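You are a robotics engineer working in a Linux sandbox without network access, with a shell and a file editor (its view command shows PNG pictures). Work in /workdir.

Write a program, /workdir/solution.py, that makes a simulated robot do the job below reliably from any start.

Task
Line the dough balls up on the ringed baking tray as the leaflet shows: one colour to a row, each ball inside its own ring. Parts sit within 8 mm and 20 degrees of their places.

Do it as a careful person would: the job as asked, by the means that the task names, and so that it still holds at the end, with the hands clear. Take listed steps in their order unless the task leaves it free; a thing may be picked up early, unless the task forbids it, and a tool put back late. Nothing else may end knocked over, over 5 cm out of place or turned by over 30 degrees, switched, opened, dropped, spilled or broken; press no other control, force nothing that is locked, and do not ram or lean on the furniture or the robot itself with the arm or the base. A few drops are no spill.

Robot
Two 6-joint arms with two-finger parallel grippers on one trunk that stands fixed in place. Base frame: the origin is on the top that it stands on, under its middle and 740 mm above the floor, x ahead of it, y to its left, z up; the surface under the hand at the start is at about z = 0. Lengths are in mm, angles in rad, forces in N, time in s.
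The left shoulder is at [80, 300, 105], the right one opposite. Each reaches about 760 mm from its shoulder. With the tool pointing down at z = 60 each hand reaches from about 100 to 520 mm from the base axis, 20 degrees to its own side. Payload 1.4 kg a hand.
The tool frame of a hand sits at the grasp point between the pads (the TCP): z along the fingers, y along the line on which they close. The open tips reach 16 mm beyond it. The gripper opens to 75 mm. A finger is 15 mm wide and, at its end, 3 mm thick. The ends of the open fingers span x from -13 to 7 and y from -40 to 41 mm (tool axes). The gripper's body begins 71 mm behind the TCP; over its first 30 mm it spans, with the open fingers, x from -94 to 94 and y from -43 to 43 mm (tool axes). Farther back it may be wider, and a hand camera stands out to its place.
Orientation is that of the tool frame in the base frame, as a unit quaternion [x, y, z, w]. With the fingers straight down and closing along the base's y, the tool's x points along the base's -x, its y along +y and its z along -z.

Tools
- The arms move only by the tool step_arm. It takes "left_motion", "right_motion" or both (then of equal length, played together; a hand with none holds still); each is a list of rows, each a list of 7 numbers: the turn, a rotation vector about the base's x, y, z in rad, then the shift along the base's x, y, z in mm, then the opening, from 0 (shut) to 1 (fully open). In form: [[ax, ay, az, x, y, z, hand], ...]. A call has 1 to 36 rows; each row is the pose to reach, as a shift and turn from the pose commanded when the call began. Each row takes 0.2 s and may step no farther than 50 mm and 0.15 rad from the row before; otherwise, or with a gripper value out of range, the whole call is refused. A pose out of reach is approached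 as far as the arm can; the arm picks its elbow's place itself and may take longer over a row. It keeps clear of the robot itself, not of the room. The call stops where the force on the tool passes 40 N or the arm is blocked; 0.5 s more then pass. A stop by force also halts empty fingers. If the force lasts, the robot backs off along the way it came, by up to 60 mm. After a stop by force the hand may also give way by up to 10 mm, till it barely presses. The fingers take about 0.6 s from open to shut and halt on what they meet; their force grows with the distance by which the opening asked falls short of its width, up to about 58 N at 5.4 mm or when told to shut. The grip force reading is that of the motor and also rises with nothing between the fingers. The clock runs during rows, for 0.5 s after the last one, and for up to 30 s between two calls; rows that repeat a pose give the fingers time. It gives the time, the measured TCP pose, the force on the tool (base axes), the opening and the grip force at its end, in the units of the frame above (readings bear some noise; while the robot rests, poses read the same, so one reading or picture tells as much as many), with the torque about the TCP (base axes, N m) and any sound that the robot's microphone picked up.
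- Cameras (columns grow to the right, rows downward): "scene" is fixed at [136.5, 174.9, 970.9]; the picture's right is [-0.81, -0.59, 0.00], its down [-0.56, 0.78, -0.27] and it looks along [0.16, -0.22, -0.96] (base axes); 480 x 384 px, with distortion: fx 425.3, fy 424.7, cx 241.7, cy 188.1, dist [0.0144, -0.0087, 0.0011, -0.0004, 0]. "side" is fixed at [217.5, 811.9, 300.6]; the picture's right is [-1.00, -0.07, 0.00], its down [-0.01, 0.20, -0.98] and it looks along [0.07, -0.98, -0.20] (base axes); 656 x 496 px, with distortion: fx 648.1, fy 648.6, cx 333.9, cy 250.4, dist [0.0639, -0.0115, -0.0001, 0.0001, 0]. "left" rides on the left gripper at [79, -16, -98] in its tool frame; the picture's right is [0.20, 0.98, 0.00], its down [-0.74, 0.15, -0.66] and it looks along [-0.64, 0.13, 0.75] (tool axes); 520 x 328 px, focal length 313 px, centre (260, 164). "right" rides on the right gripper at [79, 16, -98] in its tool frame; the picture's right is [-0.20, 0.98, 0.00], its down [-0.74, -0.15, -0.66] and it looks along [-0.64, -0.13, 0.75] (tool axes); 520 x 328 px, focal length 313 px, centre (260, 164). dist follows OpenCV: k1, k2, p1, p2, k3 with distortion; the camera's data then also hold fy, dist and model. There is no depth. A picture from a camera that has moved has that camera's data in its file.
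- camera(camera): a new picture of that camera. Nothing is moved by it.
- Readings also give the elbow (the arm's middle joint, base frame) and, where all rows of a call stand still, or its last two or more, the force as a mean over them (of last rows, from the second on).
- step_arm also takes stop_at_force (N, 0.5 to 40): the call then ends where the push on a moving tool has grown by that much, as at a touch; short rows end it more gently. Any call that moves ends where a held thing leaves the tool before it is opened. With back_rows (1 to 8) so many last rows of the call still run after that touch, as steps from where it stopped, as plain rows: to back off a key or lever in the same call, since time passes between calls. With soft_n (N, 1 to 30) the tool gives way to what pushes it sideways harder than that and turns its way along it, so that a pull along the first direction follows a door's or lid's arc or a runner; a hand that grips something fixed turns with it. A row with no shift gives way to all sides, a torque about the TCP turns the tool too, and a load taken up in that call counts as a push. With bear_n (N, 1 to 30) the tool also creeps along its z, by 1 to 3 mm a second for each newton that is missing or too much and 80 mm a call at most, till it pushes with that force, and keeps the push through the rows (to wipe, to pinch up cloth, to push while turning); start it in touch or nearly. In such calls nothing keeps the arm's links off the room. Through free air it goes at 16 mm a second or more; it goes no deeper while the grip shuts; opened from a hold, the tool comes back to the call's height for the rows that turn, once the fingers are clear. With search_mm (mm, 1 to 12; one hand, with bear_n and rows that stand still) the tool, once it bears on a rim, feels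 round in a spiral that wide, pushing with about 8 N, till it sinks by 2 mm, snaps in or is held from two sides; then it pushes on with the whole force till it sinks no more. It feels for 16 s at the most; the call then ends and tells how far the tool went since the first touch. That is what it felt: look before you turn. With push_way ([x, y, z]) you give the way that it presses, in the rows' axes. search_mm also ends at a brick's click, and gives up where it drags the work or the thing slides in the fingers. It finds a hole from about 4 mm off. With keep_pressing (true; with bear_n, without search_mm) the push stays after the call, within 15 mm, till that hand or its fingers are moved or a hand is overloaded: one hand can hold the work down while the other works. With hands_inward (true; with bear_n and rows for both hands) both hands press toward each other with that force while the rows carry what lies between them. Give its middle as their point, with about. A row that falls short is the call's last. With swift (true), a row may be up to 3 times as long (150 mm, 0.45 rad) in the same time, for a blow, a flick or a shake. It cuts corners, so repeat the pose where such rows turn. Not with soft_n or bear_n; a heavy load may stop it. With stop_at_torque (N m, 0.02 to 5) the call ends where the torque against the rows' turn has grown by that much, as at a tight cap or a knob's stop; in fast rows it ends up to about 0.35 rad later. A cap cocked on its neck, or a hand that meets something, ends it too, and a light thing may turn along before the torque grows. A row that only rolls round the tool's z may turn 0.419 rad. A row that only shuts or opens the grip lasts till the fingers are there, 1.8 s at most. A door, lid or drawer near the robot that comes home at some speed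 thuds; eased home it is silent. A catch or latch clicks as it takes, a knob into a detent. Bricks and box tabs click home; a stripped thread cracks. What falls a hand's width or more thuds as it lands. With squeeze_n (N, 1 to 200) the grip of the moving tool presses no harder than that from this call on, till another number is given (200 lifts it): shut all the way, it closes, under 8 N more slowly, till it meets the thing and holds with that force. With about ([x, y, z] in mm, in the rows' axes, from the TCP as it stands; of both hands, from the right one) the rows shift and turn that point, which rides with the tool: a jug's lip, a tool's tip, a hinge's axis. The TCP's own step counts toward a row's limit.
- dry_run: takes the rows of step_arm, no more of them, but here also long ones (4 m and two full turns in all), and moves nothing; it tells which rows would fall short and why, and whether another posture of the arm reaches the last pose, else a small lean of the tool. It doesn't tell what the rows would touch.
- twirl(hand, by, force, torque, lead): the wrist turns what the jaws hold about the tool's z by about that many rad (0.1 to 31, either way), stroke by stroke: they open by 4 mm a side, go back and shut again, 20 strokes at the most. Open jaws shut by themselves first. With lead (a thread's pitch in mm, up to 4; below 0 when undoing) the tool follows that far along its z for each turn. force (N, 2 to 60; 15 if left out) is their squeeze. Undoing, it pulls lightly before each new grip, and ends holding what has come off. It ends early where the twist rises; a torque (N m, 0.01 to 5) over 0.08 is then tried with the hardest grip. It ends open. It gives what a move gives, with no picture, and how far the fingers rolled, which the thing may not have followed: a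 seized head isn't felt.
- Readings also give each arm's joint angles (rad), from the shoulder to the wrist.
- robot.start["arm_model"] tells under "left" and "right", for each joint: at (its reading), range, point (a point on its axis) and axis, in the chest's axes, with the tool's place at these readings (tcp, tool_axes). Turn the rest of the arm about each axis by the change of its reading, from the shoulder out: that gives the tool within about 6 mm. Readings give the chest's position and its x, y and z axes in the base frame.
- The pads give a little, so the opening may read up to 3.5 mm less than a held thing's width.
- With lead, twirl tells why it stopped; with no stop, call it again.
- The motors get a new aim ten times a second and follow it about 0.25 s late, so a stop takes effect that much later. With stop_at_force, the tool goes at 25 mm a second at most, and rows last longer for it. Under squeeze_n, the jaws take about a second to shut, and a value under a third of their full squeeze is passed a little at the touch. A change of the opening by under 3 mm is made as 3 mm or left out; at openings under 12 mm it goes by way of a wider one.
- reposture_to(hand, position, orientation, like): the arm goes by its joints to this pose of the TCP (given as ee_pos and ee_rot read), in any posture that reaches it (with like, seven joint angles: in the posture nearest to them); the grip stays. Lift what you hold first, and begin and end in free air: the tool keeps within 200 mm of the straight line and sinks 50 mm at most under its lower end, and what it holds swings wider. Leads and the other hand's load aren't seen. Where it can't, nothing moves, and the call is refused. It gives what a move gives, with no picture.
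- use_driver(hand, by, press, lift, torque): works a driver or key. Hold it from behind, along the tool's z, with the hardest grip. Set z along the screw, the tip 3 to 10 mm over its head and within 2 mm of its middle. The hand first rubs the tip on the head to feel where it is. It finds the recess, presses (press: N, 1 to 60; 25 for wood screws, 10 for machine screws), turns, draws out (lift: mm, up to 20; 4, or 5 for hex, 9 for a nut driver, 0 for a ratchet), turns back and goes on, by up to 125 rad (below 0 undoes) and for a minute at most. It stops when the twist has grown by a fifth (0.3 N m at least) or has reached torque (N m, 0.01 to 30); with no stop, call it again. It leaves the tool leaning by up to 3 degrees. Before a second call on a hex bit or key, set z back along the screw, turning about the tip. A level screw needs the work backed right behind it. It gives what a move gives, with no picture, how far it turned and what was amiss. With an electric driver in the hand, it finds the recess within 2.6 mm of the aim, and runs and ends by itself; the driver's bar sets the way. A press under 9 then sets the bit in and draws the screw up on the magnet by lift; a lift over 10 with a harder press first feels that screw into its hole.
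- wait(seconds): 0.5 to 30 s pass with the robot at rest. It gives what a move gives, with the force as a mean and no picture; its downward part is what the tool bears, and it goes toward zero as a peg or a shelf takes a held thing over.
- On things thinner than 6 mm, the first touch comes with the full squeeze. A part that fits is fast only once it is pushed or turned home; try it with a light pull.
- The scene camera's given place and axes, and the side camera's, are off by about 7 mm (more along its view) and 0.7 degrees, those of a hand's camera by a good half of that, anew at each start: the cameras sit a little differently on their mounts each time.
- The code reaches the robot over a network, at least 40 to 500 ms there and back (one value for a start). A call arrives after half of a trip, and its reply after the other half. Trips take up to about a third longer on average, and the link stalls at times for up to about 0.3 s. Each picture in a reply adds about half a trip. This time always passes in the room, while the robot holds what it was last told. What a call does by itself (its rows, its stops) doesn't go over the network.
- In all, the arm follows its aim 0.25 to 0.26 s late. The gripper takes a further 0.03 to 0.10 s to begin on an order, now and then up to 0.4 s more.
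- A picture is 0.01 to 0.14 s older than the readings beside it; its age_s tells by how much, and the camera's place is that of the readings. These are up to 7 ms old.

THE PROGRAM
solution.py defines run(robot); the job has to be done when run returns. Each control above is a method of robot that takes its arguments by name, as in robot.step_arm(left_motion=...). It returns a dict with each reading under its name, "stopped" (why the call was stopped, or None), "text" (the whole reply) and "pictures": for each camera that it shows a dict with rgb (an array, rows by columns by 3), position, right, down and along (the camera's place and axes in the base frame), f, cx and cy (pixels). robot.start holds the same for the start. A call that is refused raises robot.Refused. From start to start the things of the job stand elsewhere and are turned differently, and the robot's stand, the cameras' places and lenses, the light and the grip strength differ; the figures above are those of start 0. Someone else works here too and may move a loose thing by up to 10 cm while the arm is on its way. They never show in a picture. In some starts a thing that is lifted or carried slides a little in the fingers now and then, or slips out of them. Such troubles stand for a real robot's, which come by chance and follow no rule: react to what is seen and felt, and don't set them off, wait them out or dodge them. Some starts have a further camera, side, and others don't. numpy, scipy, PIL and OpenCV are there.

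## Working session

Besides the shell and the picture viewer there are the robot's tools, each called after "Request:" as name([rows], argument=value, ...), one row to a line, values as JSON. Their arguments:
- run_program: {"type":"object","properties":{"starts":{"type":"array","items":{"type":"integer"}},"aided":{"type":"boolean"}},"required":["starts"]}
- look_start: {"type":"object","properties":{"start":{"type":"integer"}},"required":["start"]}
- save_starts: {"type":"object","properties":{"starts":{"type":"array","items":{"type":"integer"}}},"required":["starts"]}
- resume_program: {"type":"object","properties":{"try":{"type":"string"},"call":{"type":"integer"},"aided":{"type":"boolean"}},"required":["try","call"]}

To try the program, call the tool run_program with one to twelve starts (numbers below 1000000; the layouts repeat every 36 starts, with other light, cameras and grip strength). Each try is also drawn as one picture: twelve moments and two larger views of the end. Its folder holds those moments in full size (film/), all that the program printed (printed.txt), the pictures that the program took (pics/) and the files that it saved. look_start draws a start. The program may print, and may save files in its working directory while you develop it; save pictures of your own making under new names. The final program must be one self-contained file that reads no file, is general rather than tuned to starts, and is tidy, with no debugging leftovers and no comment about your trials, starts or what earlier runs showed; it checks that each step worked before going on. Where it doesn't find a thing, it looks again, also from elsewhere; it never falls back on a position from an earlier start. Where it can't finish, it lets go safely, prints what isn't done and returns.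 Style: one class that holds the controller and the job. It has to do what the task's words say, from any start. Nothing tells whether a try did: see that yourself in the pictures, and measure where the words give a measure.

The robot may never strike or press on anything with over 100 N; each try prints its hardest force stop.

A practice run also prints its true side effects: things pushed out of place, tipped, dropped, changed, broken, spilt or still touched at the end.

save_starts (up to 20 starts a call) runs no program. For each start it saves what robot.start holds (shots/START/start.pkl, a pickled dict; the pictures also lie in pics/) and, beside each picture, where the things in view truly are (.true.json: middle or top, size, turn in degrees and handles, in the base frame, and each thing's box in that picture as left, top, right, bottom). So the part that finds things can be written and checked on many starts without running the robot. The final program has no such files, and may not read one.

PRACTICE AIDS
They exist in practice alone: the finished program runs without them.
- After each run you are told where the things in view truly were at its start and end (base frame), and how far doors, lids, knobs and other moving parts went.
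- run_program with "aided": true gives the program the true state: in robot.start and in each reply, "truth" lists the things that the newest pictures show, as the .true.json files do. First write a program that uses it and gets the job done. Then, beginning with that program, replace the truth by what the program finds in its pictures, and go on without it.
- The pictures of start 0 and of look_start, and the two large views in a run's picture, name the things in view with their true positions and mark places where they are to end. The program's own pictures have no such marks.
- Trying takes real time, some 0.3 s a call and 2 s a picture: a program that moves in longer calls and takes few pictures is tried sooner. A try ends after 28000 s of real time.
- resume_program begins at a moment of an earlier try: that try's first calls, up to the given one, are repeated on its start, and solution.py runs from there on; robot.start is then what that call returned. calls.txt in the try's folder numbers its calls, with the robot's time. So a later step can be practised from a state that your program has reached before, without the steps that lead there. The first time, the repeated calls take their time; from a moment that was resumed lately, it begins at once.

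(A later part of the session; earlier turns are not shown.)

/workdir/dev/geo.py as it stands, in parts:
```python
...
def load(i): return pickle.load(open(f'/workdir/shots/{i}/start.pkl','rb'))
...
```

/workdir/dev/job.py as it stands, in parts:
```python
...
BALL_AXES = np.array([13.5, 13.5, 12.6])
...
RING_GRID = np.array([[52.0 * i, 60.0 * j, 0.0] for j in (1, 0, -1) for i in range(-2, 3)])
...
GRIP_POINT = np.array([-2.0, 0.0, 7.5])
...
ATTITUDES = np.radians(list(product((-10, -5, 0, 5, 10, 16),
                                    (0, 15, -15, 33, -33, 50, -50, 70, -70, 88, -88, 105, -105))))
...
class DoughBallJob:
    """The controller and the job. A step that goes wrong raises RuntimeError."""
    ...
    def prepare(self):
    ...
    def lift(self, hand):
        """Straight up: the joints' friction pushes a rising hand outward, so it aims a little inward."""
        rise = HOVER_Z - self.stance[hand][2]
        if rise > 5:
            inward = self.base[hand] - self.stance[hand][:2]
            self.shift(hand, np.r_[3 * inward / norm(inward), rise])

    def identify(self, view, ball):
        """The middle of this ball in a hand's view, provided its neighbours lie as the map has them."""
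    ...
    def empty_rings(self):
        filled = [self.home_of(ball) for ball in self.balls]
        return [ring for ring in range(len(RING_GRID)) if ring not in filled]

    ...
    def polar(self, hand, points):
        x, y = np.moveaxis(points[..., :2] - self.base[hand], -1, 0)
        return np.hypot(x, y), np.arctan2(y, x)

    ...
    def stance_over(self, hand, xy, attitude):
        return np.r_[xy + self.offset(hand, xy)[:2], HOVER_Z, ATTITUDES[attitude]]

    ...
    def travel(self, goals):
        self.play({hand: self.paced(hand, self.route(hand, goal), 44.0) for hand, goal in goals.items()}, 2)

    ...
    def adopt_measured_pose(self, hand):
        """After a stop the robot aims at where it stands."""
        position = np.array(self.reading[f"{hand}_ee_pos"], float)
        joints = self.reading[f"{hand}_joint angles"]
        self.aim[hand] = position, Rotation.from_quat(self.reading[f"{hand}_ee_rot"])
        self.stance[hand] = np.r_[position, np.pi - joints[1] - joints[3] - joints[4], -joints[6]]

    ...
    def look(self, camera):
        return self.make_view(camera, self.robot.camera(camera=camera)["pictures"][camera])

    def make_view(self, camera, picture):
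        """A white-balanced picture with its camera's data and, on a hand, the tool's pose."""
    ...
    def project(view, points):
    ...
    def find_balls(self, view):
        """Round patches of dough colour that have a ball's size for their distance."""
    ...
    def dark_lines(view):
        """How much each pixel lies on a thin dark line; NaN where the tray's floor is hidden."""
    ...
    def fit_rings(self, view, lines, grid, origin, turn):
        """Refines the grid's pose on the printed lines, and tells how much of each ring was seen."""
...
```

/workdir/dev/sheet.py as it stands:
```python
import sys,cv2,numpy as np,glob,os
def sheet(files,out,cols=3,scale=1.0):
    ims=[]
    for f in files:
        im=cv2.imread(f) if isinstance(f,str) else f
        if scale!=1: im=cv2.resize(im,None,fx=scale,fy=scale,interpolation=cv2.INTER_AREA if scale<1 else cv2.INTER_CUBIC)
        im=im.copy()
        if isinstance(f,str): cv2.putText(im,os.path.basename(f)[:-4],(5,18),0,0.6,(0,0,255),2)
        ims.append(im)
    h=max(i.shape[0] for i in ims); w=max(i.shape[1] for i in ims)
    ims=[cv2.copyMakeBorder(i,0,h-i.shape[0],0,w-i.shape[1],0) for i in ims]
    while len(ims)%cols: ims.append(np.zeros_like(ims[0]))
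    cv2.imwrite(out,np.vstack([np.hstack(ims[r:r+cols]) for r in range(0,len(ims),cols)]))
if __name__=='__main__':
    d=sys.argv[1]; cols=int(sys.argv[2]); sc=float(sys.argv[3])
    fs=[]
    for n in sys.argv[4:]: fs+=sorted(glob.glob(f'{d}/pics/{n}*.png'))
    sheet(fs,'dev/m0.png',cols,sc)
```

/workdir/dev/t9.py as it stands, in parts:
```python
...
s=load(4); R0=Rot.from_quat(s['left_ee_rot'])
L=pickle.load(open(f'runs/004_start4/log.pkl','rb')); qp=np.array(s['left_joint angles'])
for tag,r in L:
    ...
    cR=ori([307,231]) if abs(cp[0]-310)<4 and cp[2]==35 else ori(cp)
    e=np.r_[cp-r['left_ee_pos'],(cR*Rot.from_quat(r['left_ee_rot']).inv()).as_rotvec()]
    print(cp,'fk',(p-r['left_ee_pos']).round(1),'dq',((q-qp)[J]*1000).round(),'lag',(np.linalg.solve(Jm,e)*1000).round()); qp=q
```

```bash
cd /workdir && ls runs/008_start20 runs/008_start20/pics && head -c 600 runs/008_start20/calls.txt && cat > dev/tail.py <<'E'


# ---- debug tail
import pickle as _pickle, time as _time
class _Robot:
    def __init__(s, robot):
        s.r, s.start, s.Refused, s.log, s.n, s.f, s.t = robot, robot.start, robot.Refused, [], 0, open("trace.txt", "w", buffering=1), 0
    def say(s, *a):
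        print("%6.1f" % s.t, *[np.round(x, 1).tolist() if isinstance(x, (np.ndarray, float, np.floating)) else x for x in a], file=s.f)
    def __getattr__(s, name):
        def call(**k):
            r = getattr(s.r, name)(**k); s.n += 1; s.t = r.get("t", s.t)
            if name == "camera": s.pic = s.n
            if r.get("stopped"): s.say("STOP", s.n, r["stopped"])
            for line in r["text"].split("\n"):
                if "short" in line or "sound" in line or "heard" in line: s.say("TEXT", s.n, name, line[:260])
            s.log.append((s.n, name, k, {a: ({c: {x: y for x, y in p.items() if x != "rgb"} for c, p in b.items()} if a == "pictures" else b) for a, b in r.items() if a != "text"}))
            return r
        return call
class _Job(DoughBallJob):
    def attempt(s, m):
        s.robot.say("MOVE", m.hand, m.ball.colour, m.ball.xy, "r", s.polar(m.hand, m.ball.xy)[0], np.degrees(ATTITUDES[m.pick]), "->", m.goal, "r", s.polar(m.hand, m.goal)[0], np.degrees(ATTITUDES[m.place]), "ring", m.ring, "cost", m.cost)
        ok = super().attempt(m)
        s.robot.say("  END", ok, "dev", m.ball.xy - m.goal); return ok
    def close_in(s, hand, miss, pause_height):
        s.robot.say("   miss", s.robot.pic, miss, "at", np.array(s.reading[hand + "_ee_pos"]), "aim-read", s.aim[hand][0] - s.reading[hand + "_ee_pos"]); super().close_in(hand, miss, pause_height)
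    def set_width(s, hand, w):
        super().set_width(hand, w); s.robot.say("  width", s.robot.pic, s.reading[hand + "_grip_width"], "N", s.reading[hand + "_grasp_force"], "z", s.reading[hand + "_ee_pos"][2], "F", s.reading[hand + "_contact_force"], "fix", s.fixes[-1].offset)
    def find_held_ball(s, v):
        old = s.held.in_tool.copy(); c = super().find_held_ball(v); s.robot.say("   held", old, "->", s.held.in_tool, "raw", v.turn.inv().apply(s.last.centre - v.tcp), "%.2f" % s.last.roundness); return c
    def refit_ball(s, *a):
        s.last = super().refit_ball(*a); return s.last
    def follow(s, v, colour, centre):
        c = super().follow(v, colour, centre); s.robot.say("   ball raw-prior", s.last.centre - centre, "%.2f" % s.last.roundness, "tool", v.turn.inv().apply(c - v.tcp)); return c
    def follow_ring(s, v, ring, tray):
        t = s.fit_rings(v, s.dark_lines(v), RING_GRID - RING_GRID[ring], tray.origin, tray.turn)
        s.robot.say("   ring", t.origin, "ypr", np.degrees(t.turn.as_euler("ZYX") - [s.ringed.yaw, 0, 0]), "own %.2f found %.1f vis %.1f" % (t.found[ring], t.found.sum(), t.visible[t.visible > .7].sum()), "score %.1f" % getattr(tray, "score", 0))
        return super().follow_ring(v, ring, tray)
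    def survey(s):
        super().survey(); s.robot.say("SURVEY", len(s.balls), "empty", s.empty_rings(), None if s.rings is None else ("tray", s.ringed.centre.round().tolist(), round(float(np.degrees(s.ringed.yaw))), "off", np.round([norm(s.rings - b.xy, axis=1).min() for b in s.balls], 1).tolist()))
    def calibrate_mount(s, hand):
        super().calibrate_mount(hand); s.robot.say("MOUNT", hand, s.mount[hand].error)
    def register_map(s):
        super().register_map(); s.robot.say("REGISTER", s.fixes[-1].offset)
def run(robot):
    r = _Robot(robot)
    try: _Job(r).run()
    finally: _pickle.dump((r.start, r.log), open("log.pkl", "wb"))
E
cat dev/job.py dev/tail.py > solution.py && python3 -c "import solution"
```

```text
runs/008_start20:
calls.txt
film
film.png
park.pkl
pics
printed.txt
solution.py

runs/008_start20/pics:
000_left.json
000_left.png
000_right.json
000_right.png
000_scene.json
000_scene.png
000_side.json
000_side.png
226_scene.json
226_scene.png
227_left.json
227_left.png
228_right.json
228_right.png
1 0.2 s dry_run
2 0.4 s dry_run
3 0.7 s dry_run
4 0.9 s dry_run
5 1.2 s dry_run
6 1.5 s dry_run
7 1.7 s dry_run
8 2.0 s dry_run
9 2.4 s dry_run
10 2.6 s dry_run
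11 2.9 s dry_run
12 3.1 s dry_run
13 3.3 s dry_run
14 3.6 s dry_run
15 3.9 s dry_run
16 4.1 s dry_run
17 4.4 s dry_run
18 4.6 s dry_run
19 4.9 s dry_run
20 5.2 s dry_run
21 5.4 s dry_run
22 5.6 s dry_run
23 5.9 s dry_run
24 6.1 s dry_run
25 6.3 s dry_run
26 6.6 s dry_run
27 6.9 s dry_run
28 7.1 s dry_run
29 7.4 s dry_run
30 7.6 s dry_run
31 7.9 s dry_run
32 8.3 s dry_run
33 8.5 s dry_run
34 8.8 s dry_run
35 9.0 s dry_run
36 9.3 s dry_r
```

Request:
run_program(starts=[15], aided=true)

```text
start 15: the program ran to its end; ended at 902 s after 478 calls; force stops 5, the hardest at 51 N; side effects: pandan broken; picture: runs/009_start15/film.png
truly, at the start (base frame, mm): ringed baking tray middle [243.0, 524.0, 14.0], turned 168.0 degrees; chilled dough ball middle [232.0, 224.0, 16.0], turned -13.0 degrees; chilled dough ball middle [354.0, 276.0, 16.0], turned 84.0 degrees; chilled dough ball middle [286.0, 157.0, 16.0], turned 130.0 degrees; chilled dough ball middle [345.0, 155.0, 16.0], turned -137.0 degrees; chilled dough ball middle [287.0, 220.0, 16.0], turned -92.0 degrees; chilled dough ball middle [405.0, 90.0, 16.0], turned -3.0 degrees; chilled dough ball middle [350.0, 216.0, 16.0], turned -160.0 degrees; chilled dough ball middle [344.0, 94.0, 16.0], turned -110.0 degrees; chilled dough ball middle [289.0, 282.0, 16.0], turned -173.0 degrees; chilled dough ball middle [224.0, 99.0, 16.0], turned -111.0 degrees; chilled dough ball middle [229.0, 158.0, 16.0], turned -89.0 degrees; chilled dough ball middle [285.0, 94.0, 16.0], turned -69.0 degrees; chilled dough ball middle [408.0, 214.0, 16.0], turned -19.0 degrees; chilled dough ball middle [234.0, 285.0, 16.0], turned 175.0 degrees; chilled dough ball middle [410.0, 277.0, 16.0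], turned -45.0 degrees
truly, at the end (base frame, mm): ringed baking tray middle [243.0, 524.0, 14.0], turned 168.0 degrees; chilled dough ball middle [306.0, 570.0, 16.0], turned 78.0 degrees; chilled dough ball middle [155.0, 604.0, 16.0], turned 161.0 degrees; chilled dough ball middle [256.0, 582.0, 16.0], turned -143.0 degrees; chilled dough ball middle [357.0, 560.0, 16.0], turned -107.0 degrees; chilled dough ball middle [204.0, 595.0, 16.0], turned -8.0 degrees; chilled dough ball middle [142.0, 545.0, 16.0], turned 80.0 degrees; chilled dough ball middle [352.0, 217.0, 16.0], turned -157.0 degrees; chilled dough ball middle [294.0, 512.0, 16.0], turned -32.0 degrees; chilled dough ball middle [243.0, 524.0, 16.0], turned -119.0 degrees; chilled dough ball middle [194.0, 535.0, 16.0], turned 32.0 degrees; chilled dough ball middle [229.0, 157.0, 16.0], turned -89.0 degrees; chilled dough ball middle [285.0, 93.0, 16.0], turned -69.0 degrees; chilled dough ball middle [408.0, 213.0, 16.0], turned -19.0 degrees; chilled dough ball middle [234.0, 284.0, 16.0], turned 175.0 degrees; chilled dough ball middle [410.0, 276.0, 16.0], turned -45.0 degrees
Looking again: another ball lies where this one is to go.
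Looking again: another ball lies where this one is to go.
Looking again: the ringed tray is no longer where it was.
Looking again: another ball lies where this one is to go.
Could not put the ball back: another ball lies where this one is to go.
Looking again: another ball lies where this one is to go.
Could not put the ball back: another ball lies where this one is to go.
Looking again: another ball lies where this one is to go.
Could not put the ball back: another ball lies where this one is to go.
Looking again: the green ball has left the fingers.
Looking again: the move was cut short (stopped in row 6 (left hand): the force on the tool passed its limit at 41 N (the readings are from after the stop); the commanded pose is now the measured one).
Looking again: the move was cut short (stopped in row 6 (left hand): the force on the tool passed its limit at 40 N (the readings are from after the stop); the commanded pose is now the measured one).
Looking again: the move was cut short (stopped in row 3 (left hand): the force on the tool passed its limit at 49 N (the readings are from after the stop); the commanded pose is now the measured one).
Looking again: another ball lies where this one is to go.
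Looking again: the move was cut short (stopped in row 5 (left hand): the held thing left the tool; the commanded pose is now the measured one).
Could not put the ball back: the green ball has left the fingers.
Looking again: the fingers do not come to rest round the green ball.
Looking again: the move was cut short (stopped in row 3 (left hand): the force on the tool passed its limit at 48 N (the readings are from after the stop); the commanded pose is now the measured one).
Looking again: the move was cut short (stopped in row 3 (left hand): the force on the tool passed its limit at 51 N (the readings are from after the stop); the commanded pose is now the measured one).
Not done: the green row lacks 1 of its 5 balls.
Not done: the brown row lacks 5 of its 5 balls.
```

```bash
cd /workdir && head -75 runs/009_start15/trace.txt | cut -c1-190
```

```text
   7.0 MOUNT left [2.5, -0.5, -1.8]
   7.0 MOUNT right [-1.5, 0.1, -1.1]
   7.0 SURVEY 15 empty [0, 1, 2, 3, 4, 5, 6, 7, 8, 9, 10, 11, 12, 13, 14] ('tray', [225.0, 515.0], -13, 'off', [224.1, 232.4, 285.1, 284.5, 165.6, 355.0, 347.5, 296.8, 164.3, 355.9, 224.1, 3
  17.6 REGISTER [21.1, 5.4, 0.0]
  17.6 MOVE left yellow [269.3, 215.0] r 225.9 [0.0, 0.0] -> [188.1, 583.8] r 311.3 [0.0, 0.0] ring 1 cost 0.0
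  21.4    miss 12 [-2.9, -1.2, -50.0] at [289.4, 221.5, 69.2] aim-read [1.0, -1.1, 0.8]
  24.3    ball raw-prior [-0.7, -0.7, -0.1] 1.00 tool [-1.3, 0.4, 29.2]
  24.3    miss 14 [-0.6, 0.6, -21.7] at [286.3, 218.7, 41.2] aim-read [1.2, 0.5, -1.2]
  27.1    ball raw-prior [0.6, 1.1, 0.4] 1.00 tool [-1.9, 0.9, 8.0]
  29.5   width 16 23.5 N 2.3 z 19.0 F [1.3, 0.1, 2.6] fix [18.7, 5.3, -3.6]
  36.1    held [-1.9, 0.0, 8.0] -> [-1.6, 0.7, 6.8] raw [-0.6, 0.5, 5.5] 0.83
  36.1    ring [204.4, 594.8, 3.9] ypr [3.8, 0.5, 0.6] own 0.90 found 5.8 vis 4.0 score 3.5
  36.1    miss 20 [-3.3, 5.5, -46.3] at [207.3, 588.6, 69.9] aim-read [-0.5, 0.5, 0.1]
  39.5    held [-1.6, 0.7, 6.8] -> [-1.3, 0.5, 6.4] raw [-0.2, 0.3, 5.0] 0.81
  39.5    ring [204.6, 595.8, 3.6] ypr [3.8, 0.5, 0.7] own 0.65 found 5.3 vis 3.8 score 0.0
  39.5    miss 22 [2.1, 1.8, -14.5] at [201.9, 593.3, 37.5] aim-read [1.6, 1.3, -1.8]
  42.1    held [-1.3, 0.5, 6.4] -> [-1.1, 0.5, 6.1] raw [0.1, 0.3, 4.7] 0.86
  42.1    ring [206.4, 594.9, 3.7] ypr [3.6, 0.5, 0.6] own 0.55 found 4.7 vis 2.8 score 0.0
  44.7   width 24 46.2 N 0.1 z 21.6 F [0.9, 0.4, 0.6] fix [18.7, 5.3, -3.6]
  47.2    ball raw-prior [-1.6, 1.3, -1.6] 1.00 tool [-1.9, 0.8, 53.1]
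  47.2    ring [205.6, 594.8, 4.6] ypr [3.7, 0.5, 0.7] own 0.78 found 5.1 vis 4.0 score 0.0
  47.2   END True dev [-1.1, 0.1]
  47.2 MOVE left yellow [269.1, 153.0] r 255.6 [0.0, 0.0] -> [288.1, 561.3] r 346.9 [0.0, 0.0] ring 3 cost 0.0
  53.3    miss 31 [-4.3, 0.0, -50.7] at [288.9, 156.7, 69.4] aim-read [-1.1, 1.7, 0.6]
  56.1    ball raw-prior [0.6, 0.1, -0.1] 1.00 tool [-5.8, 0.9, 28.6]
  56.1    miss 33 [3.6, -1.3, -21.1] at [281.4, 158.1, 40.1] aim-read [2.1, 0.3, -0.8]
  58.9    ball raw-prior [0.4, 1.0, 0.6] 1.00 tool [-0.6, 0.6, 8.2]
  61.4 STOP 36 stopped in row 3 (left hand): the held thing left the tool; the commanded pose is now the measured one
  61.4   width 35 22.1 N 3.9 z 19.6 F [-2.4, 0.9, 1.6] fix [18.2, 4.3, -3.5]
  67.9    held [-0.6, 0.0, 8.2] -> [-1.0, 1.0, 8.7] raw [-2.6, 1.3, 10.8] 0.72
  67.9    ring [306.7, 571.9, 3.0] ypr [3.6, 0.1, 0.4] own 1.00 found 4.1 vis 3.0 score 2.7
  72.8    held [-1.0, 1.0, 8.7] -> [-1.2, 0.9, 8.5] raw [-1.9, 1.1, 9.5] 0.70
  72.8    miss 41 [-2.7, 0.6, -49.7] at [288.7, 155.7, 70.8] aim-read [-1.4, 1.7, -0.8]
  76.1    held [-1.2, 0.9, 8.5] -> [-1.1, 0.6, 8.0] raw [-0.7, 0.6, 7.5] 0.73
  76.1    miss 43 [2.9, -1.0, -12.3] at [283.3, 157.5, 32.5] aim-read [1.3, 0.5, -0.2]
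  78.7    held [-1.1, 0.6, 8.0] -> [-1.1, 0.7, 7.9] raw [-1.0, 0.7, 7.8] 0.75
  81.2   width 45 46.2 N 0.1 z 20.1 F [2.2, 0.0, -0.4] fix [18.2, 4.3, -3.5]
  83.7    ball raw-prior [0.6, -0.4, 0.2] 1.00 tool [-3.7, 0.9, 55.7]
  83.7   width 48 46.2 N 0.1 z 67.8 F [0.0, 1.3, -1.7] fix [18.2, 4.3, -3.5]
  83.7   END False dev [-18.4, -408.7]
  92.5 SURVEY 15 empty [0, 2, 3, 4, 5, 6, 7, 8, 9, 10, 11, 12, 13, 14] ('tray', [225.0, 515.0], -13, 'off', [284.9, 232.3, 1.6, 284.5, 165.6, 355.0, 347.4, 224.0, 164.3, 296.8, 344.6, 355.9,
  92.5 MOVE left yellow [270.4, 153.1] r 256.6 [0.0, -15.0] -> [238.1, 572.5] r 325.5 [0.0, -15.0] ring 2 cost 0.0
 103.1    miss 56 [0.2, -0.9, -51.5] at [287.5, 158.1, 70.3] aim-read [1.1, -0.6, -0.3]
 106.2    ball raw-prior [-0.5, -0.3, 0.6] 1.00 tool [-1.6, -0.2, 28.4]
 106.2    miss 58 [-0.5, -0.1, -20.9] at [288.2, 157.0, 40.0] aim-read [0.6, -0.4, -1.5]
 109.0    ball raw-prior [-0.6, -0.6, 0.7] 1.00 tool [-1.7, -0.1, 7.5]
 111.6 STOP 61 stopped in row 3 (left hand): the held thing left the tool; the commanded pose is now the measured one
 111.6   width 60 21.0 N 5.4 z 19.0 F [0.4, 0.8, 3.7] fix [18.4, 3.1, -3.6]
 118.3    held [-1.7, -0.0, 7.5] -> [-1.4, 0.7, 7.2] raw [-0.3, 0.5, 5.8] 0.78
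 118.3    ring [256.8, 583.7, 3.4] ypr [3.7, 0.4, 0.7] own 1.00 found 5.1 vis 5.0 score 3.4
 118.3    miss 64 [-0.1, -1.9, -47.3] at [256.4, 585.2, 71.1] aim-read [0.1, -1.9, -1.1]
 121.7    held [-1.4, 0.7, 7.2] -> [-1.2, 0.6, 7.1] raw [-0.2, 0.4, 5.8] 0.83
 121.7    ring [257.5, 583.9, 3.3] ypr [3.6, 0.4, 0.7] own 0.62 found 5.9 vis 3.9 score 0.0
 121.7    miss 66 [1.9, 2.6, -13.0] at [255.2, 580.9, 36.3] aim-read [1.2, 0.5, -1.6]
 124.4    held [-1.2, 0.6, 7.1] -> [-0.8, 0.4, 6.6] raw [0.9, 0.1, 4.4] 0.78
 124.4    ring [257.6, 583.8, 3.2] ypr [3.6, 0.4, 0.7] own 0.45 found 5.0 vis 2.8 score 0.0
 126.9   width 68 46.5 N 0.1 z 21.9 F [-0.9, 1.3, 0.9] fix [18.4, 3.1, -3.6]
 129.4    ball raw-prior [-0.1, 0.0, -1.4] 1.00 tool [-2.2, 0.1, 53.0]
 129.4    ring [257.4, 583.7, 4.3] ypr [3.5, 0.4, 0.7] own 0.80 found 5.4 vis 5.0 score 0.0
 129.4   END True dev [-0.1, -1.2]
 129.4 MOVE left yellow [325.6, 150.6] r 304.7 [0.0, 15.0] -> [288.1, 561.3] r 346.8 [0.0, 33.0] ring 3 cost 0.2
 135.8    miss 75 [-3.1, 2.4, -50.2] at [345.1, 152.8, 69.9] aim-read [-1.1, 1.9, 0.1]
 138.7    ball raw-prior [1.1, 1.0, -0.1] 1.00 tool [-4.0, 1.7, 29.4]
 138.7    miss 77 [2.5, -0.3, -21.9] at [340.4, 156.5, 41.4] aim-read [0.5, 0.6, -1.6]
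 141.6    ball raw-prior [0.2, 0.2, 0.0] 1.00 tool [-2.3, 1.2, 7.8]
 144.1 STOP 80 stopped in row 3 (left hand): the held thing left the tool; the commanded pose is now the measured one
 144.1   width 79 22.1 N 4.3 z 19.0 F [-2.0, 0.8, 1.5] fix [19.2, 5.5, -3.3]
 150.4    held [-2.3, 0.0, 7.8] -> [-2.3, 0.6, 6.4] raw [-2.6, 0.6, 6.7] 0.61
 150.4    ring [304.4, 572.3, 3.1] ypr [3.7, 0.1, 0.4] own 1.00 found 4.2 vis 2.0 score 2.9
 155.2    held [-2.3, 0.6, 6.4] -> [-2.5, 0.4, 6.8] raw [-3.1, 0.5, 7.5] 0.81
 155.2    miss 85 [-2.4, 1.5, -51.9] at [344.9, 154.9, 71.0] aim-read [-0.3, 1.0, -1.0]
 158.3    held [-2.5, 0.4, 6.8] -> [-2.6, 0.4, 6.9] raw [-3.1, 0.5, 7.5] 0.83
 158.3    miss 87 [1.6, -0.8, -12.5] at [341.1, 156.8, 31.9] aim-read [1.1, 0.6, -1.8]
 160.9    held [-2.6, 0.4, 6.9] -> [-2.8, 0.4, 6.9] raw [-3.4, 0.6, 7.7] 0.84
 163.5   width 89 45.9 N 0.1 z 19.0 F [2.0, -1.2, 4.1] fix [19.2, 5.5, -3.3]
```

```bash
cd /workdir && grep -E "width .* (2[0-9]|3[0-9])\.[0-9] N|STOP" runs/009_start15/trace.txt | cut -c1-100 | awk '{ if ($2=="STOP") printf "STOP(%s) ", $10; else printf "%s/%s\n", $4,$6 }' | tr '\n' ' '; echo; grep -n "force on the tool" runs/009_start15/trace.txt | cut -c1-60; n=$(grep -n "force on the tool" runs/009_start15/trace.txt | head -1 | cut -d: -f1); sed -n "$((n-42)),$((n+1))p" runs/009_start15/trace.txt | cut -c1-170; ls runs/009_start15/pics | head -30 | tr '\n' ' '
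```

```text
23.5/2.3 STOP(the) 22.1/3.9 STOP(the) 21.0/5.4 STOP(the) 22.1/4.3 23.5/2.4 STOP(the) 22.1/4.0 23.5/2.4 STOP(the) 21.8/5.0 23.2/2.1 STOP(the) 22.4/3.9 23.5/1.7 STOP(the) 22.1/5.6 STOP(the) 23.5/0.1 STOP(the) STOP(the) 23.5/3.8 STOP(the) 22.1/5.5 STOP(the) 23.2/2.2 23.8/3.1 STOP(the) STOP(the) 23.5/2.4 STOP(the) 
224: 535.3 STOP 285 stopped in row 6 (left hand): the force 
234: 563.3 STOP 299 stopped in row 6 (left hand): the force 
285: 660.7 STOP 355 stopped in row 3 (left hand): the force 
346: 827.3 STOP 440 stopped in row 3 (left hand): the force 
375: 890.6 STOP 474 stopped in row 3 (left hand): the force 
 425.8    ball raw-prior [-0.4, 0.1, 0.7] 1.00 tool [-0.7, 0.4, 7.6]
 428.4   width 228 23.5 N 1.7 z 18.4 F [0.1, -1.2, 2.5] fix [19.3, 6.7, -4.4]
 434.2    held [-0.7, 0.0, 7.6] -> [-0.4, 1.4, 7.1] raw [0.5, 1.2, 5.8] 0.69
 434.2    ring [243.2, 524.7, 3.1] ypr [3.8, 0.3, 0.3] own 1.00 found 8.1 vis 6.0 score 5.4
 434.2    miss 232 [-1.9, -2.1, -46.1] at [245.8, 526.4, 69.1] aim-read [-1.1, -0.7, 0.9]
 437.4    held [-0.4, 1.4, 7.1] -> [-0.1, 1.2, 6.9] raw [1.0, 1.0, 5.3] 0.72
 437.4    ring [243.1, 525.3, 2.7] ypr [3.8, 0.3, 0.4] own 0.65 found 8.0 vis 6.3 score 0.0
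 437.4    miss 234 [1.5, 2.6, -14.2] at [242.2, 522.6, 36.8] aim-read [0.5, 1.0, -0.9]
 440.1    held [-0.1, 1.2, 6.9] -> [0.1, 1.1, 6.6] raw [1.0, 0.9, 5.4] 0.66
 440.1    ring [242.6, 525.5, 2.6] ypr [3.8, 0.3, 0.4] own 0.47 found 7.2 vis 3.8 score 0.0
 442.4   width 236 46.2 N 0.0 z 22.0 F [0.1, 0.4, 0.1] fix [19.3, 6.7, -4.4]
 444.9    ball raw-prior [0.7, -0.4, -1.7] 1.00 tool [-1.3, 0.7, 53.8]
 444.9    ring [242.7, 525.3, 3.4] ypr [3.8, 0.3, 0.4] own 0.72 found 8.2 vis 6.4 score 0.0
 444.9   END True dev [-0.1, -1.3]
 444.9 MOVE left green [331.0, 211.0] r 285.2 [0.0, 0.0] -> [275.5, 503.7] r 296.6 [0.0, 0.0] ring 8 cost 0.0
 450.2    miss 243 [-3.4, -0.4, -52.6] at [351.7, 215.8, 71.1] aim-read [-1.6, 0.7, -1.1]
 453.2    ball raw-prior [0.7, -0.4, 0.1] 1.00 tool [-5.3, 0.5, 27.6]
 453.2    miss 245 [3.3, -0.5, -20.1] at [345.5, 215.7, 38.8] aim-read [1.2, 0.4, -1.4]
 456.0    ball raw-prior [-0.8, -0.4, 0.6] 1.00 tool [-1.8, 1.0, 7.1]
 459.0 STOP 248 stopped in row 3 (left hand): the held thing left the tool; the commanded pose is now the measured one
 459.0   width 247 22.1 N 5.6 z 18.5 F [2.7, -0.9, 2.2] fix [19.1, 3.6, -4.0]
 464.9    held [-1.8, 0.0, 7.1] -> [-2.0, 1.5, 7.2] raw [-2.9, 1.6, 8.4] 0.55
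 464.9    ring [294.1, 513.1, 2.5] ypr [3.6, 0.2, 0.2] own 1.00 found 5.8 vis 5.5 score 3.8
 469.3    held [-2.0, 1.5, 7.2] -> [-2.6, 1.0, 8.4] raw [-5.1, 1.5, 11.6] 0.58
 474.2   width 253 46.2 N 0.0 z 27.6 F [-1.0, 1.2, -1.4] fix [19.1, 3.6, -4.0]
 476.5   END False dev [55.5, -292.7]
 484.2 SURVEY 15 empty [5, 6, 8, 9, 10, 11, 12, 13, 14] ('tray', [225.0, 515.0], -13, 'off', [1.5, 1.1, 0.5, 1.3, 356.0, 0.8, 297.8, 224.2, 345.6, 0.4, 348.5, 356.6, 174.
 484.2 TEXT 260 dry_run left hand would fall short: row 13 (row 13: joint 4 at its end (1 is at the shoulder); short by 36.0 mm and 4.992 rad; another posture of the arm 
 484.2 MOVE left green [331.6, 211.5] r 285.6 [0.0, 15.0] -> [275.4, 503.7] r 296.5 [0.0, 33.0] ring 8 cost 0.1
 494.9    miss 265 [-1.4, 0.3, -54.6] at [350.4, 215.6, 72.6] aim-read [0.3, 0.2, -2.6]
 498.0    ball raw-prior [0.3, 0.5, 0.0] 1.00 tool [-3.2, 2.3, 26.8]
 498.0    miss 267 [2.2, 1.2, -19.3] at [347.4, 215.1, 37.6] aim-read [1.9, 1.0, -2.2]
 500.9    ball raw-prior [0.3, 1.4, 0.6] 1.00 tool [-2.4, 1.9, 7.6]
 504.1 STOP 270 stopped in row 3 (left hand): the held thing left the tool; the commanded pose is now the measured one
 504.1   width 269 23.5 N 0.1 z 18.8 F [-0.6, -0.5, 2.3] fix [19.7, 6.0, -4.7]
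 512.1   width 273 45.9 N 0.0 z 69.7 F [-1.6, -0.7, -0.2] fix [19.7, 6.0, -4.7]
 512.1   END False dev [56.1, -292.2]
 518.6 SURVEY 15 empty [5, 6, 8, 9, 10, 11, 12, 13, 14] ('tray', [225.0, 515.0], -13, 'off', [1.6, 1.1, 1.3, 0.6, 356.3, 0.7, 297.8, 345.8, 356.8, 348.7, 0.4, 174.4, 239.
 518.6 MOVE left green [332.5, 212.5] r 286.2 [0.0, 15.0] -> [325.4, 492.5] r 327.8 [0.0, 33.0] ring 9 cost 0.1
 528.7    miss 282 [11.6, -7.0, -75.4] at [350.9, 218.6, 69.9] aim-read [1.0, -1.2, 0.1]
 532.1    ball raw-prior [-2.0, 0.4, 8.1] 0.69 tool [-6.2, 1.1, 28.5]
 532.1    miss 284 [3.9, -1.2, -21.1] at [360.4, 211.9, 18.0] aim-read [3.1, -1.5, -3.4]
 535.3 STOP 285 stopped in row 6 (left hand): the force on the tool passed its limit at 41 N (the readings are from after the stop); the commanded pose is now the measure
 535.3   width 284 45.9 N 0.1 z 17.6 F [-1.4, 0.9, 9.5] fix [19.7, 6.0, -4.7]
000_left.json 000_left.png 000_right.json 000_right.png 000_scene.json 000_scene.png 000_side.json 000_side.png 004_left.json 004_left.png 005_right.json 005_right.png 006_scene.json 006_scene.png 010_left.json 010_left.png 014_left.json 014_left.png 017_left.json 017_left.png 019_left.json 019_left.png 025_left.json 025_left.png 027_left.json 027_left.png 030_left.json 030_left.png 034_left.json 034_left.png 
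```

```bash
cd /workdir && cat > dev/rv.py <<'E'
import sys,glob,pickle; sys.path.insert(0,'/workdir/dev')
from job import *
from sheet import sheet
np.set_printoptions(suppress=True,linewidth=200,precision=2)
class Run:
    def __init__(s,d):
        s.d=d=glob.glob(f'/workdir/runs/{d}*')[0]; s.start,s.log=pickle.load(open(d+'/log.pkl','rb'))
        files=sorted((f for f in glob.glob(d+'/pics/*.png') if '/000_' not in f),key=lambda f:int(f.split('/')[-1].split('_')[0]))
        s.cams=[l for l in s.log if l[1]=='camera']; s.file={l[0]:f for l,f in zip(s.cams,files)}; s.by={l[0]:l for l in s.log}
        s.J=DoughBallJob(Record(start=s.start))
        for l in open(d+'/trace.txt'):
            if 'MOUNT' in l: s.J.mount[l.split()[2]].error=np.array(eval(l[l.index('['):]))
    def view(s,n):
        cam=s.by[n][2]['camera']; p=dict(s.by[n][3]['pictures'][cam]); p['rgb']=cv2.imread(s.file[n])[...,::-1]
        return s.J.make_view(cam,p)
    def near(s,n): return min(s.file,key=lambda k:abs(k-n))
    def show(s,ns,cols=3,balls=True,scale=1.0):
        ims=[]
        for n in ns:
            n=s.near(n); im=cv2.imread(s.file[n]); v=s.view(n)
            for b in s.J.find_balls(v) if balls else ():
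                u=s.J.project(v,b.centre); r=v.focal[0]*13.2/norm(b.centre-v.position)
                cv2.circle(im,tuple((u*8).astype(int)),int(r*8),(0,0,255),1,cv2.LINE_AA,3); cv2.putText(im,'%s%.1f'%(b.colour[0],b.roundness),tuple((u+[-14,-r-2]).astype(int)),0,.4,(255,0,0),1)
            cv2.putText(im,str(n),(5,20),0,.7,(0,0,255),2); ims.append(im)
        sheet(ims,'/workdir/dev/m0.png',cols,scale)
if __name__=='__main__':
    Run(sys.argv[1]).show([int(x) for x in sys.argv[2:]])
E
python3 dev/rv.py 009 39 250 252 255 269 282
```

```text
(no output)
```

View /workdir/dev/m0.png

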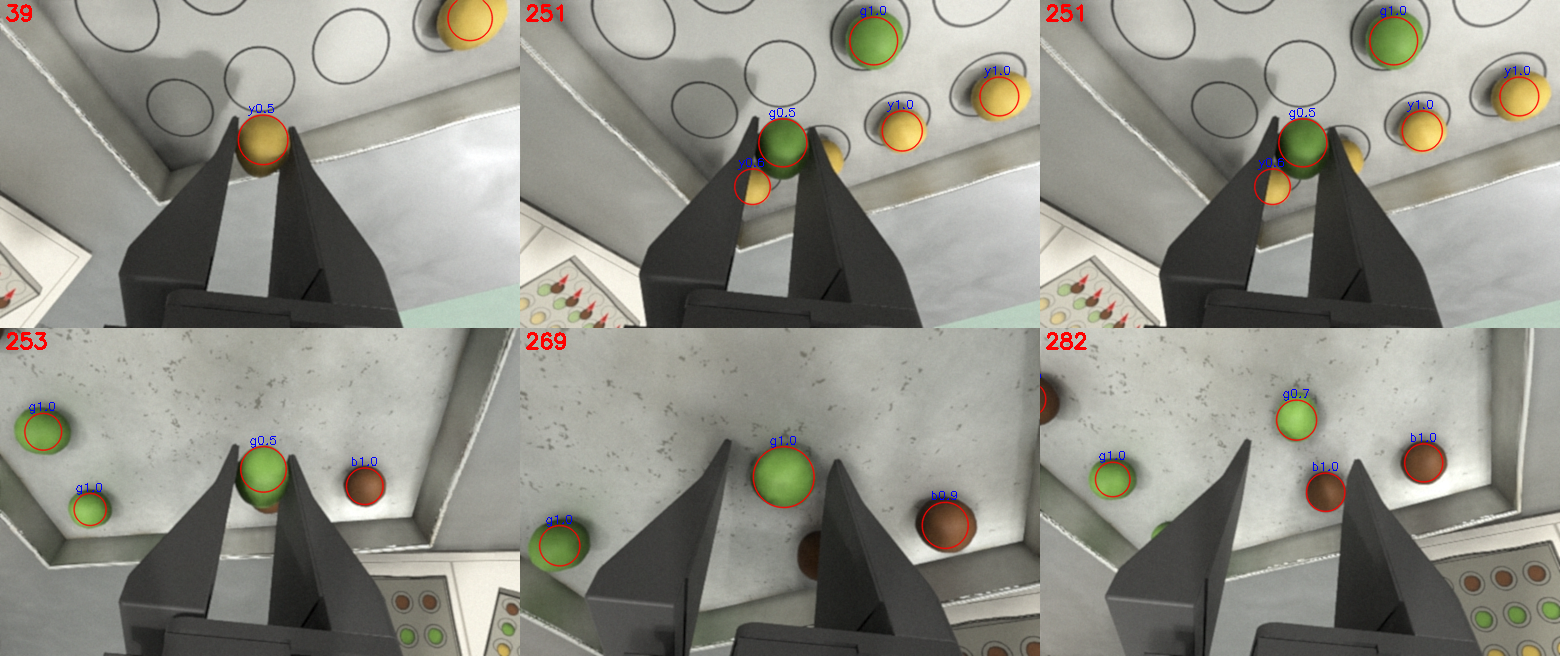

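```bash
cd /workdir && cat > dev/tail2.py <<'E'

def run(robot):
    r=_Robot(robot); J=_Job(r); J.prepare()
    h='left'
    def go(ws,**k):
        t0=r.t; J.reading=r.step_arm(left_motion=[[0.]*6+[w/75] for w in ws],**k)
        if J.reading['stopped']: J.adopt_measured_pose(h)
        return '%.1f/%.1fN%s(%.1fs)'%(J.reading['left_grip_width'],J.reading['left_grasp_force'],'!' if J.reading['stopped'] else '',r.t-t0)
    plans={
     'ramp3':[(list(np.arange(43,22,-2.86))+[23,23],dict(squeeze_n=200))],
     'staged':[([29,29],dict(squeeze_n=200)),([26,26,23,23],{})],
     'cap4':[([23]*5,dict(squeeze_n=4))],
     'cap3':[([23]*5,dict(squeeze_n=3))],
     'cap5':[([23]*5,dict(squeeze_n=5))],
     'st_cap3':[([30,30],dict(squeeze_n=200)),([23]*4,dict(squeeze_n=3))],
     'shut2':[([30,30],dict(squeeze_n=200)),([0]*4,dict(squeeze_n=2))],
     'shut3':[([30,30],dict(squeeze_n=200)),([0]*4,dict(squeeze_n=3))],
    }
    balls=sorted(J.balls,key=lambda b:abs(J.polar(h,b.xy)[0]-280))
    for ball,(name,plan) in zip(balls,plans.items()):
        out=[]
        J.travel({h:J.stance_over(h,ball.xy,26)}); v=J.look(h); c=J.identify(v,ball)
        for _ in range(2):
            J.close_in(h,c-v.tcp-v.turn.apply(GRIP_POINT),20.); v=J.look(h); c=J.follow(v,ball.colour,c)
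        r0=norm(J.last.centre-v.position)
        for rep in range(4):
            s=[go(ws,**k) for ws,k in plan]
            s.append(go([plan[-1][0][-1]]*2)); s.append(go([46,46],squeeze_n=200)[:4]); out.append(' '.join(s))
        v=J.look(h); b=J.refit_ball(v,c,np.diag(BALL_AXES))
        print(name,ball.colour,'range %.1f -> %.1f round %.2f'%(r0,norm(b.centre-v.position),b.roundness)); print('   '+'\n   '.join(out))
        J.lift(h)
E
cat dev/job.py dev/tail.py dev/tail2.py > solution.py
```

```text
(no output)
```

Request:
run_program(starts=[15], aided=true)

```text
start 15: the program ran to its end; ended at 324 s after 184 calls; force stops 0; side effects: plain broken; plain broken; picture: runs/010_start15/film.png
truly, at the start (base frame, mm): ringed baking tray middle [243.0, 524.0, 14.0], turned 168.0 degrees; chilled dough ball middle [232.0, 224.0, 16.0], turned -13.0 degrees; chilled dough ball middle [354.0, 276.0, 16.0], turned 84.0 degrees; chilled dough ball middle [286.0, 157.0, 16.0], turned 130.0 degrees; chilled dough ball middle [345.0, 155.0, 16.0], turned -137.0 degrees; chilled dough ball middle [287.0, 220.0, 16.0], turned -92.0 degrees; chilled dough ball middle [405.0, 90.0, 16.0], turned -3.0 degrees; chilled dough ball middle [350.0, 216.0, 16.0], turned -160.0 degrees; chilled dough ball middle [344.0, 94.0, 16.0], turned -110.0 degrees; chilled dough ball middle [289.0, 282.0, 16.0], turned -173.0 degrees; chilled dough ball middle [224.0, 99.0, 16.0], turned -111.0 degrees; chilled dough ball middle [229.0, 158.0, 16.0], turned -89.0 degrees; chilled dough ball middle [285.0, 94.0, 16.0], turned -69.0 degrees; chilled dough ball middle [408.0, 214.0, 16.0], turned -19.0 degrees; chilled dough ball middle [234.0, 285.0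, 16.0], turned 175.0 degrees; chilled dough ball middle [410.0, 277.0, 16.0], turned -45.0 degrees
truly, at the end (base frame, mm): ringed baking tray middle [243.0, 524.0, 14.0], turned 168.0 degrees; chilled dough ball middle [226.0, 219.0, 16.0], turned -14.0 degrees; chilled dough ball middle [348.0, 272.0, 16.0], turned 84.0 degrees; chilled dough ball middle [280.0, 152.0, 16.0], turned 130.0 degrees; chilled dough ball middle [336.0, 148.0, 16.0], turned -138.0 degrees; chilled dough ball middle [282.0, 216.0, 16.0], turned -92.0 degrees; chilled dough ball middle [397.0, 84.0, 16.0], turned -4.0 degrees; chilled dough ball middle [344.0, 210.0, 16.0], turned -162.0 degrees; chilled dough ball middle [336.0, 89.0, 16.0], turned -111.0 degrees; chilled dough ball middle [283.0, 277.0, 16.0], turned -174.0 degrees; chilled dough ball middle [222.0, 98.0, 16.0], turned -114.0 degrees; chilled dough ball middle [222.0, 154.0, 16.0], turned -89.0 degrees; chilled dough ball middle [282.0, 93.0, 16.0], turned -71.0 degrees; chilled dough ball middle [401.0, 208.0, 16.0], turned -20.0 degrees; chilled dough ball middle [229.0, 280.0, 16.0], turned 174.0 degrees; chilled dough ball middle [405.0, 274.0, 16.0], turned -45.0 degrees
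ramp3 yellow range 134.7 -> 134.3 round 1.00
   23.0/2.5N!(4.0s) 23.0/2.9N(1.3s) 45.9
   23.0/2.9N!(2.7s) 23.0/2.2N(1.4s) 45.9
   23.0/2.7N!(2.7s) 23.0/2.9N(1.4s) 45.9
   22.7/3.6N!(2.7s) 22.7/3.0N(1.3s) 45.9
staged green range 135.1 -> 134.8 round 0.98
   28.8/0.0N(2.4s) 22.7/3.6N!(1.7s) 22.7/3.1N(1.4s) 45.9
   28.8/0.1N(1.5s) 22.7/3.2N!(1.7s) 22.7/3.7N(1.4s) 45.9
   28.8/0.1N(1.6s) 23.0/3.5N!(1.7s) 23.0/3.0N(1.4s) 45.9
   28.8/0.1N(1.5s) 23.0/3.1N!(1.8s) 23.0/4.3N(1.4s) 45.9
cap4 brown range 137.5 -> 137.7 round 0.91
   24.4/2.9N(3.9s) 24.4/2.8N(1.4s) 45.4
   26.3/2.2N(3.1s) 26.3/2.9N(1.4s) 46.2
   25.8/2.9N(3.2s) 25.8/2.6N(1.4s) 45.4
   22.1/5.2N!(3.3s) 21.8/4.4N(1.4s) 45.9
cap3 yellow range 134.9 -> 134.9 round 1.00
   24.1/1.8N(4.0s) 24.1/1.9N(1.4s) 46.2
   22.1/4.7N!(3.3s) 22.1/3.9N(1.4s) 45.9
   22.1/4.1N!(2.8s) 22.1/4.8N(1.4s) 45.9
   21.3/5.7N!(3.0s) 21.3/6.0N(1.3s) 46.5
cap5 yellow range 134.2 -> 166.5 round 0.55
   23.8/2.9N(3.8s) 23.8/2.9N(1.4s) 45.6
   21.6/6.4N!(3.3s) 21.6/6.1N(1.3s) 45.4
   16.5/16.5N!(2.8s) 23.0/0.1N(1.4s) 46.2
   22.1/0.0N(3.3s) 22.1/0.2N(1.4s) 45.9
st_cap3 green range 136.4 -> 136.3 round 0.83
   30.0/0.7N(2.2s) 23.5/2.8N(2.2s) 23.5/2.6N(1.4s) 46.2
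   30.2/0.4N(1.6s) 24.1/1.8N(2.0s) 24.1/2.5N(1.3s) 45.9
   30.0/0.1N(1.5s) 23.0/2.1N!(3.0s) 23.0/2.1N(1.4s) 46.2
   30.2/0.0N(1.5s) 21.3/5.3N!(1.8s) 21.8/3.7N(1.3s) 45.9
shut2 brown range 137.2 -> 137.3 round 0.92
   30.2/1.2N(2.2s) 26.3/1.9N(5.7s) 26.3/1.9N(1.4s) 46.2
   30.2/0.0N(1.5s) 24.6/2.2N(2.0s) 24.6/2.0N(1.4s) 45.6
   29.7/0.3N(1.6s) 24.1/1.4N(2.0s) 24.1/2.0N(1.4s) 45.9
   30.2/1.0N(1.6s) 23.8/2.6N(2.2s) 23.8/2.7N(1.3s) 45.6
shut3 yellow range 136.0 -> 153.1 round 0.64
   29.7/0.1N(2.7s) 21.0/4.9N(2.1s) 21.0/5.1N(1.4s) 45.9
   30.0/0.1N(1.6s) 18.2/1.5N(2.6s) 18.2/5.6N(1.4s) 46.2
   30.2/0.0N(1.6s) 19.0/4.0N(3.5s) 19.0/3.8N(1.4s) 45.9
   30.0/0.1N(1.6s) 20.4/2.0N(2.4s) 20.4/2.1N(1.4s) 46.5
```

```bash
cd /workdir && python3 - <<'E'
import sys; sys.path.insert(0,'dev')
from rv import *
R=Run('010'); last=None; out=[]
for n,name,k,r in R.log:
    if name!='step_arm': continue
    T=[t for t in r.get('truth',[]) if 'ball' in t['name']]
    if 10<n<75: out.append('%d:%s%s F%s'%(n,np.round(r['left_ee_pos'],0).astype(int).tolist(),'!' if r['stopped'] else '',np.round(r['left_contact_force']).astype(int).tolist()))
print(' '.join(out).replace(', ',','))
R=Run('009')
for n in (269,272,274,275,276,282):
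    r=R.by[n][3]; print(n,R.by[n][1],[(t['centre'],t['size'],t['tilt']) for t in r.get('truth',[]) if 'ball' in t['name'] and norm(np.array(t['centre'][:2])-[351,217])<15])
E
```

```text
Traceback (most recent call last):
  File "<stdin>", line 3, in <module>
  File "/workdir/dev/rv.py", line 7, in __init__
    s.d=d=glob.glob(f'/workdir/runs/{d}*')[0]; s.start,s.log=pickle.load(open(d+'/log.pkl','rb'))
                                                                         ~~~~^^^^^^^^^^^^^^^^^^^
FileNotFoundError: [Errno 2] No such file or directory: '/workdir/runs/010_start15/log.pkl'
```

```bash
cd /workdir && python3 - <<'E'
import sys,json; sys.path.insert(0,'dev')
from rv import *
from geo import load
J=DoughBallJob(Record(start=load(15)))
for f in sorted(glob.glob('runs/010_start15/pics/*left.json'))[3:]:
    p=json.load(open(f)); p['rgb']=cv2.imread(f[:-4]+'png')[...,::-1]; v=J.make_view('left',p)
    if v.tcp[2]<30: print(f[-13:-10],v.tcp.round(1),end=' | ')
R=Run('009'); print()
for n in (269,272,274,275,276,282):
    r=R.by[n][3]; print(n,R.by[n][1],[(t['centre'],t['size'],t['tilt']) for t in r.get('truth',[]) if 'ball' in t['name'] and norm(np.array(t['centre'][:2])-[351,217])<15])
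E
```

```text
017 [352.9 277.3  18.7] | 034 [353.  277.5  19. ] | 043 [348.8 216.7  19. ] | 064 [348.1 216.6  19.5] | 074 [283.   96.4  19.1] | 091 [284.1  97.   19.9] | 099 [282.8 155.1  19.9] | 115 [282.8 155.3  19.5] | 123 [340.4 153.1  19.1] | 138 [339.9 152.5  19.6] | 146 [219.8  97.7  19.6] | 166 [221.9 100.3  20.6] | 174 [404.2 271.   18.2] | 193 [404.1 267.9  18.5] | 200 [279.6 214.9  20.1] | 219 [280.4 215.5  19.3] | 
269 camera [([351.0, 216.0, 16.0], [27.0, 27.0, 25.0], 0)]
272 step_arm [([351.0, 217.0, 16.0], [27.0, 27.0, 25.0], 0)]
274 step_arm [([351.0, 217.0, 16.0], [27.0, 27.0, 25.0], 0)]
275 step_arm [([351.0, 217.0, 16.0], [27.0, 27.0, 25.0], 0)]
276 step_arm [([351.0, 217.0, 16.0], [27.0, 27.0, 25.0], 0)]
282 camera [([351.0, 217.0, 16.0], [27.0, 27.0, 25.0], 0)]
```

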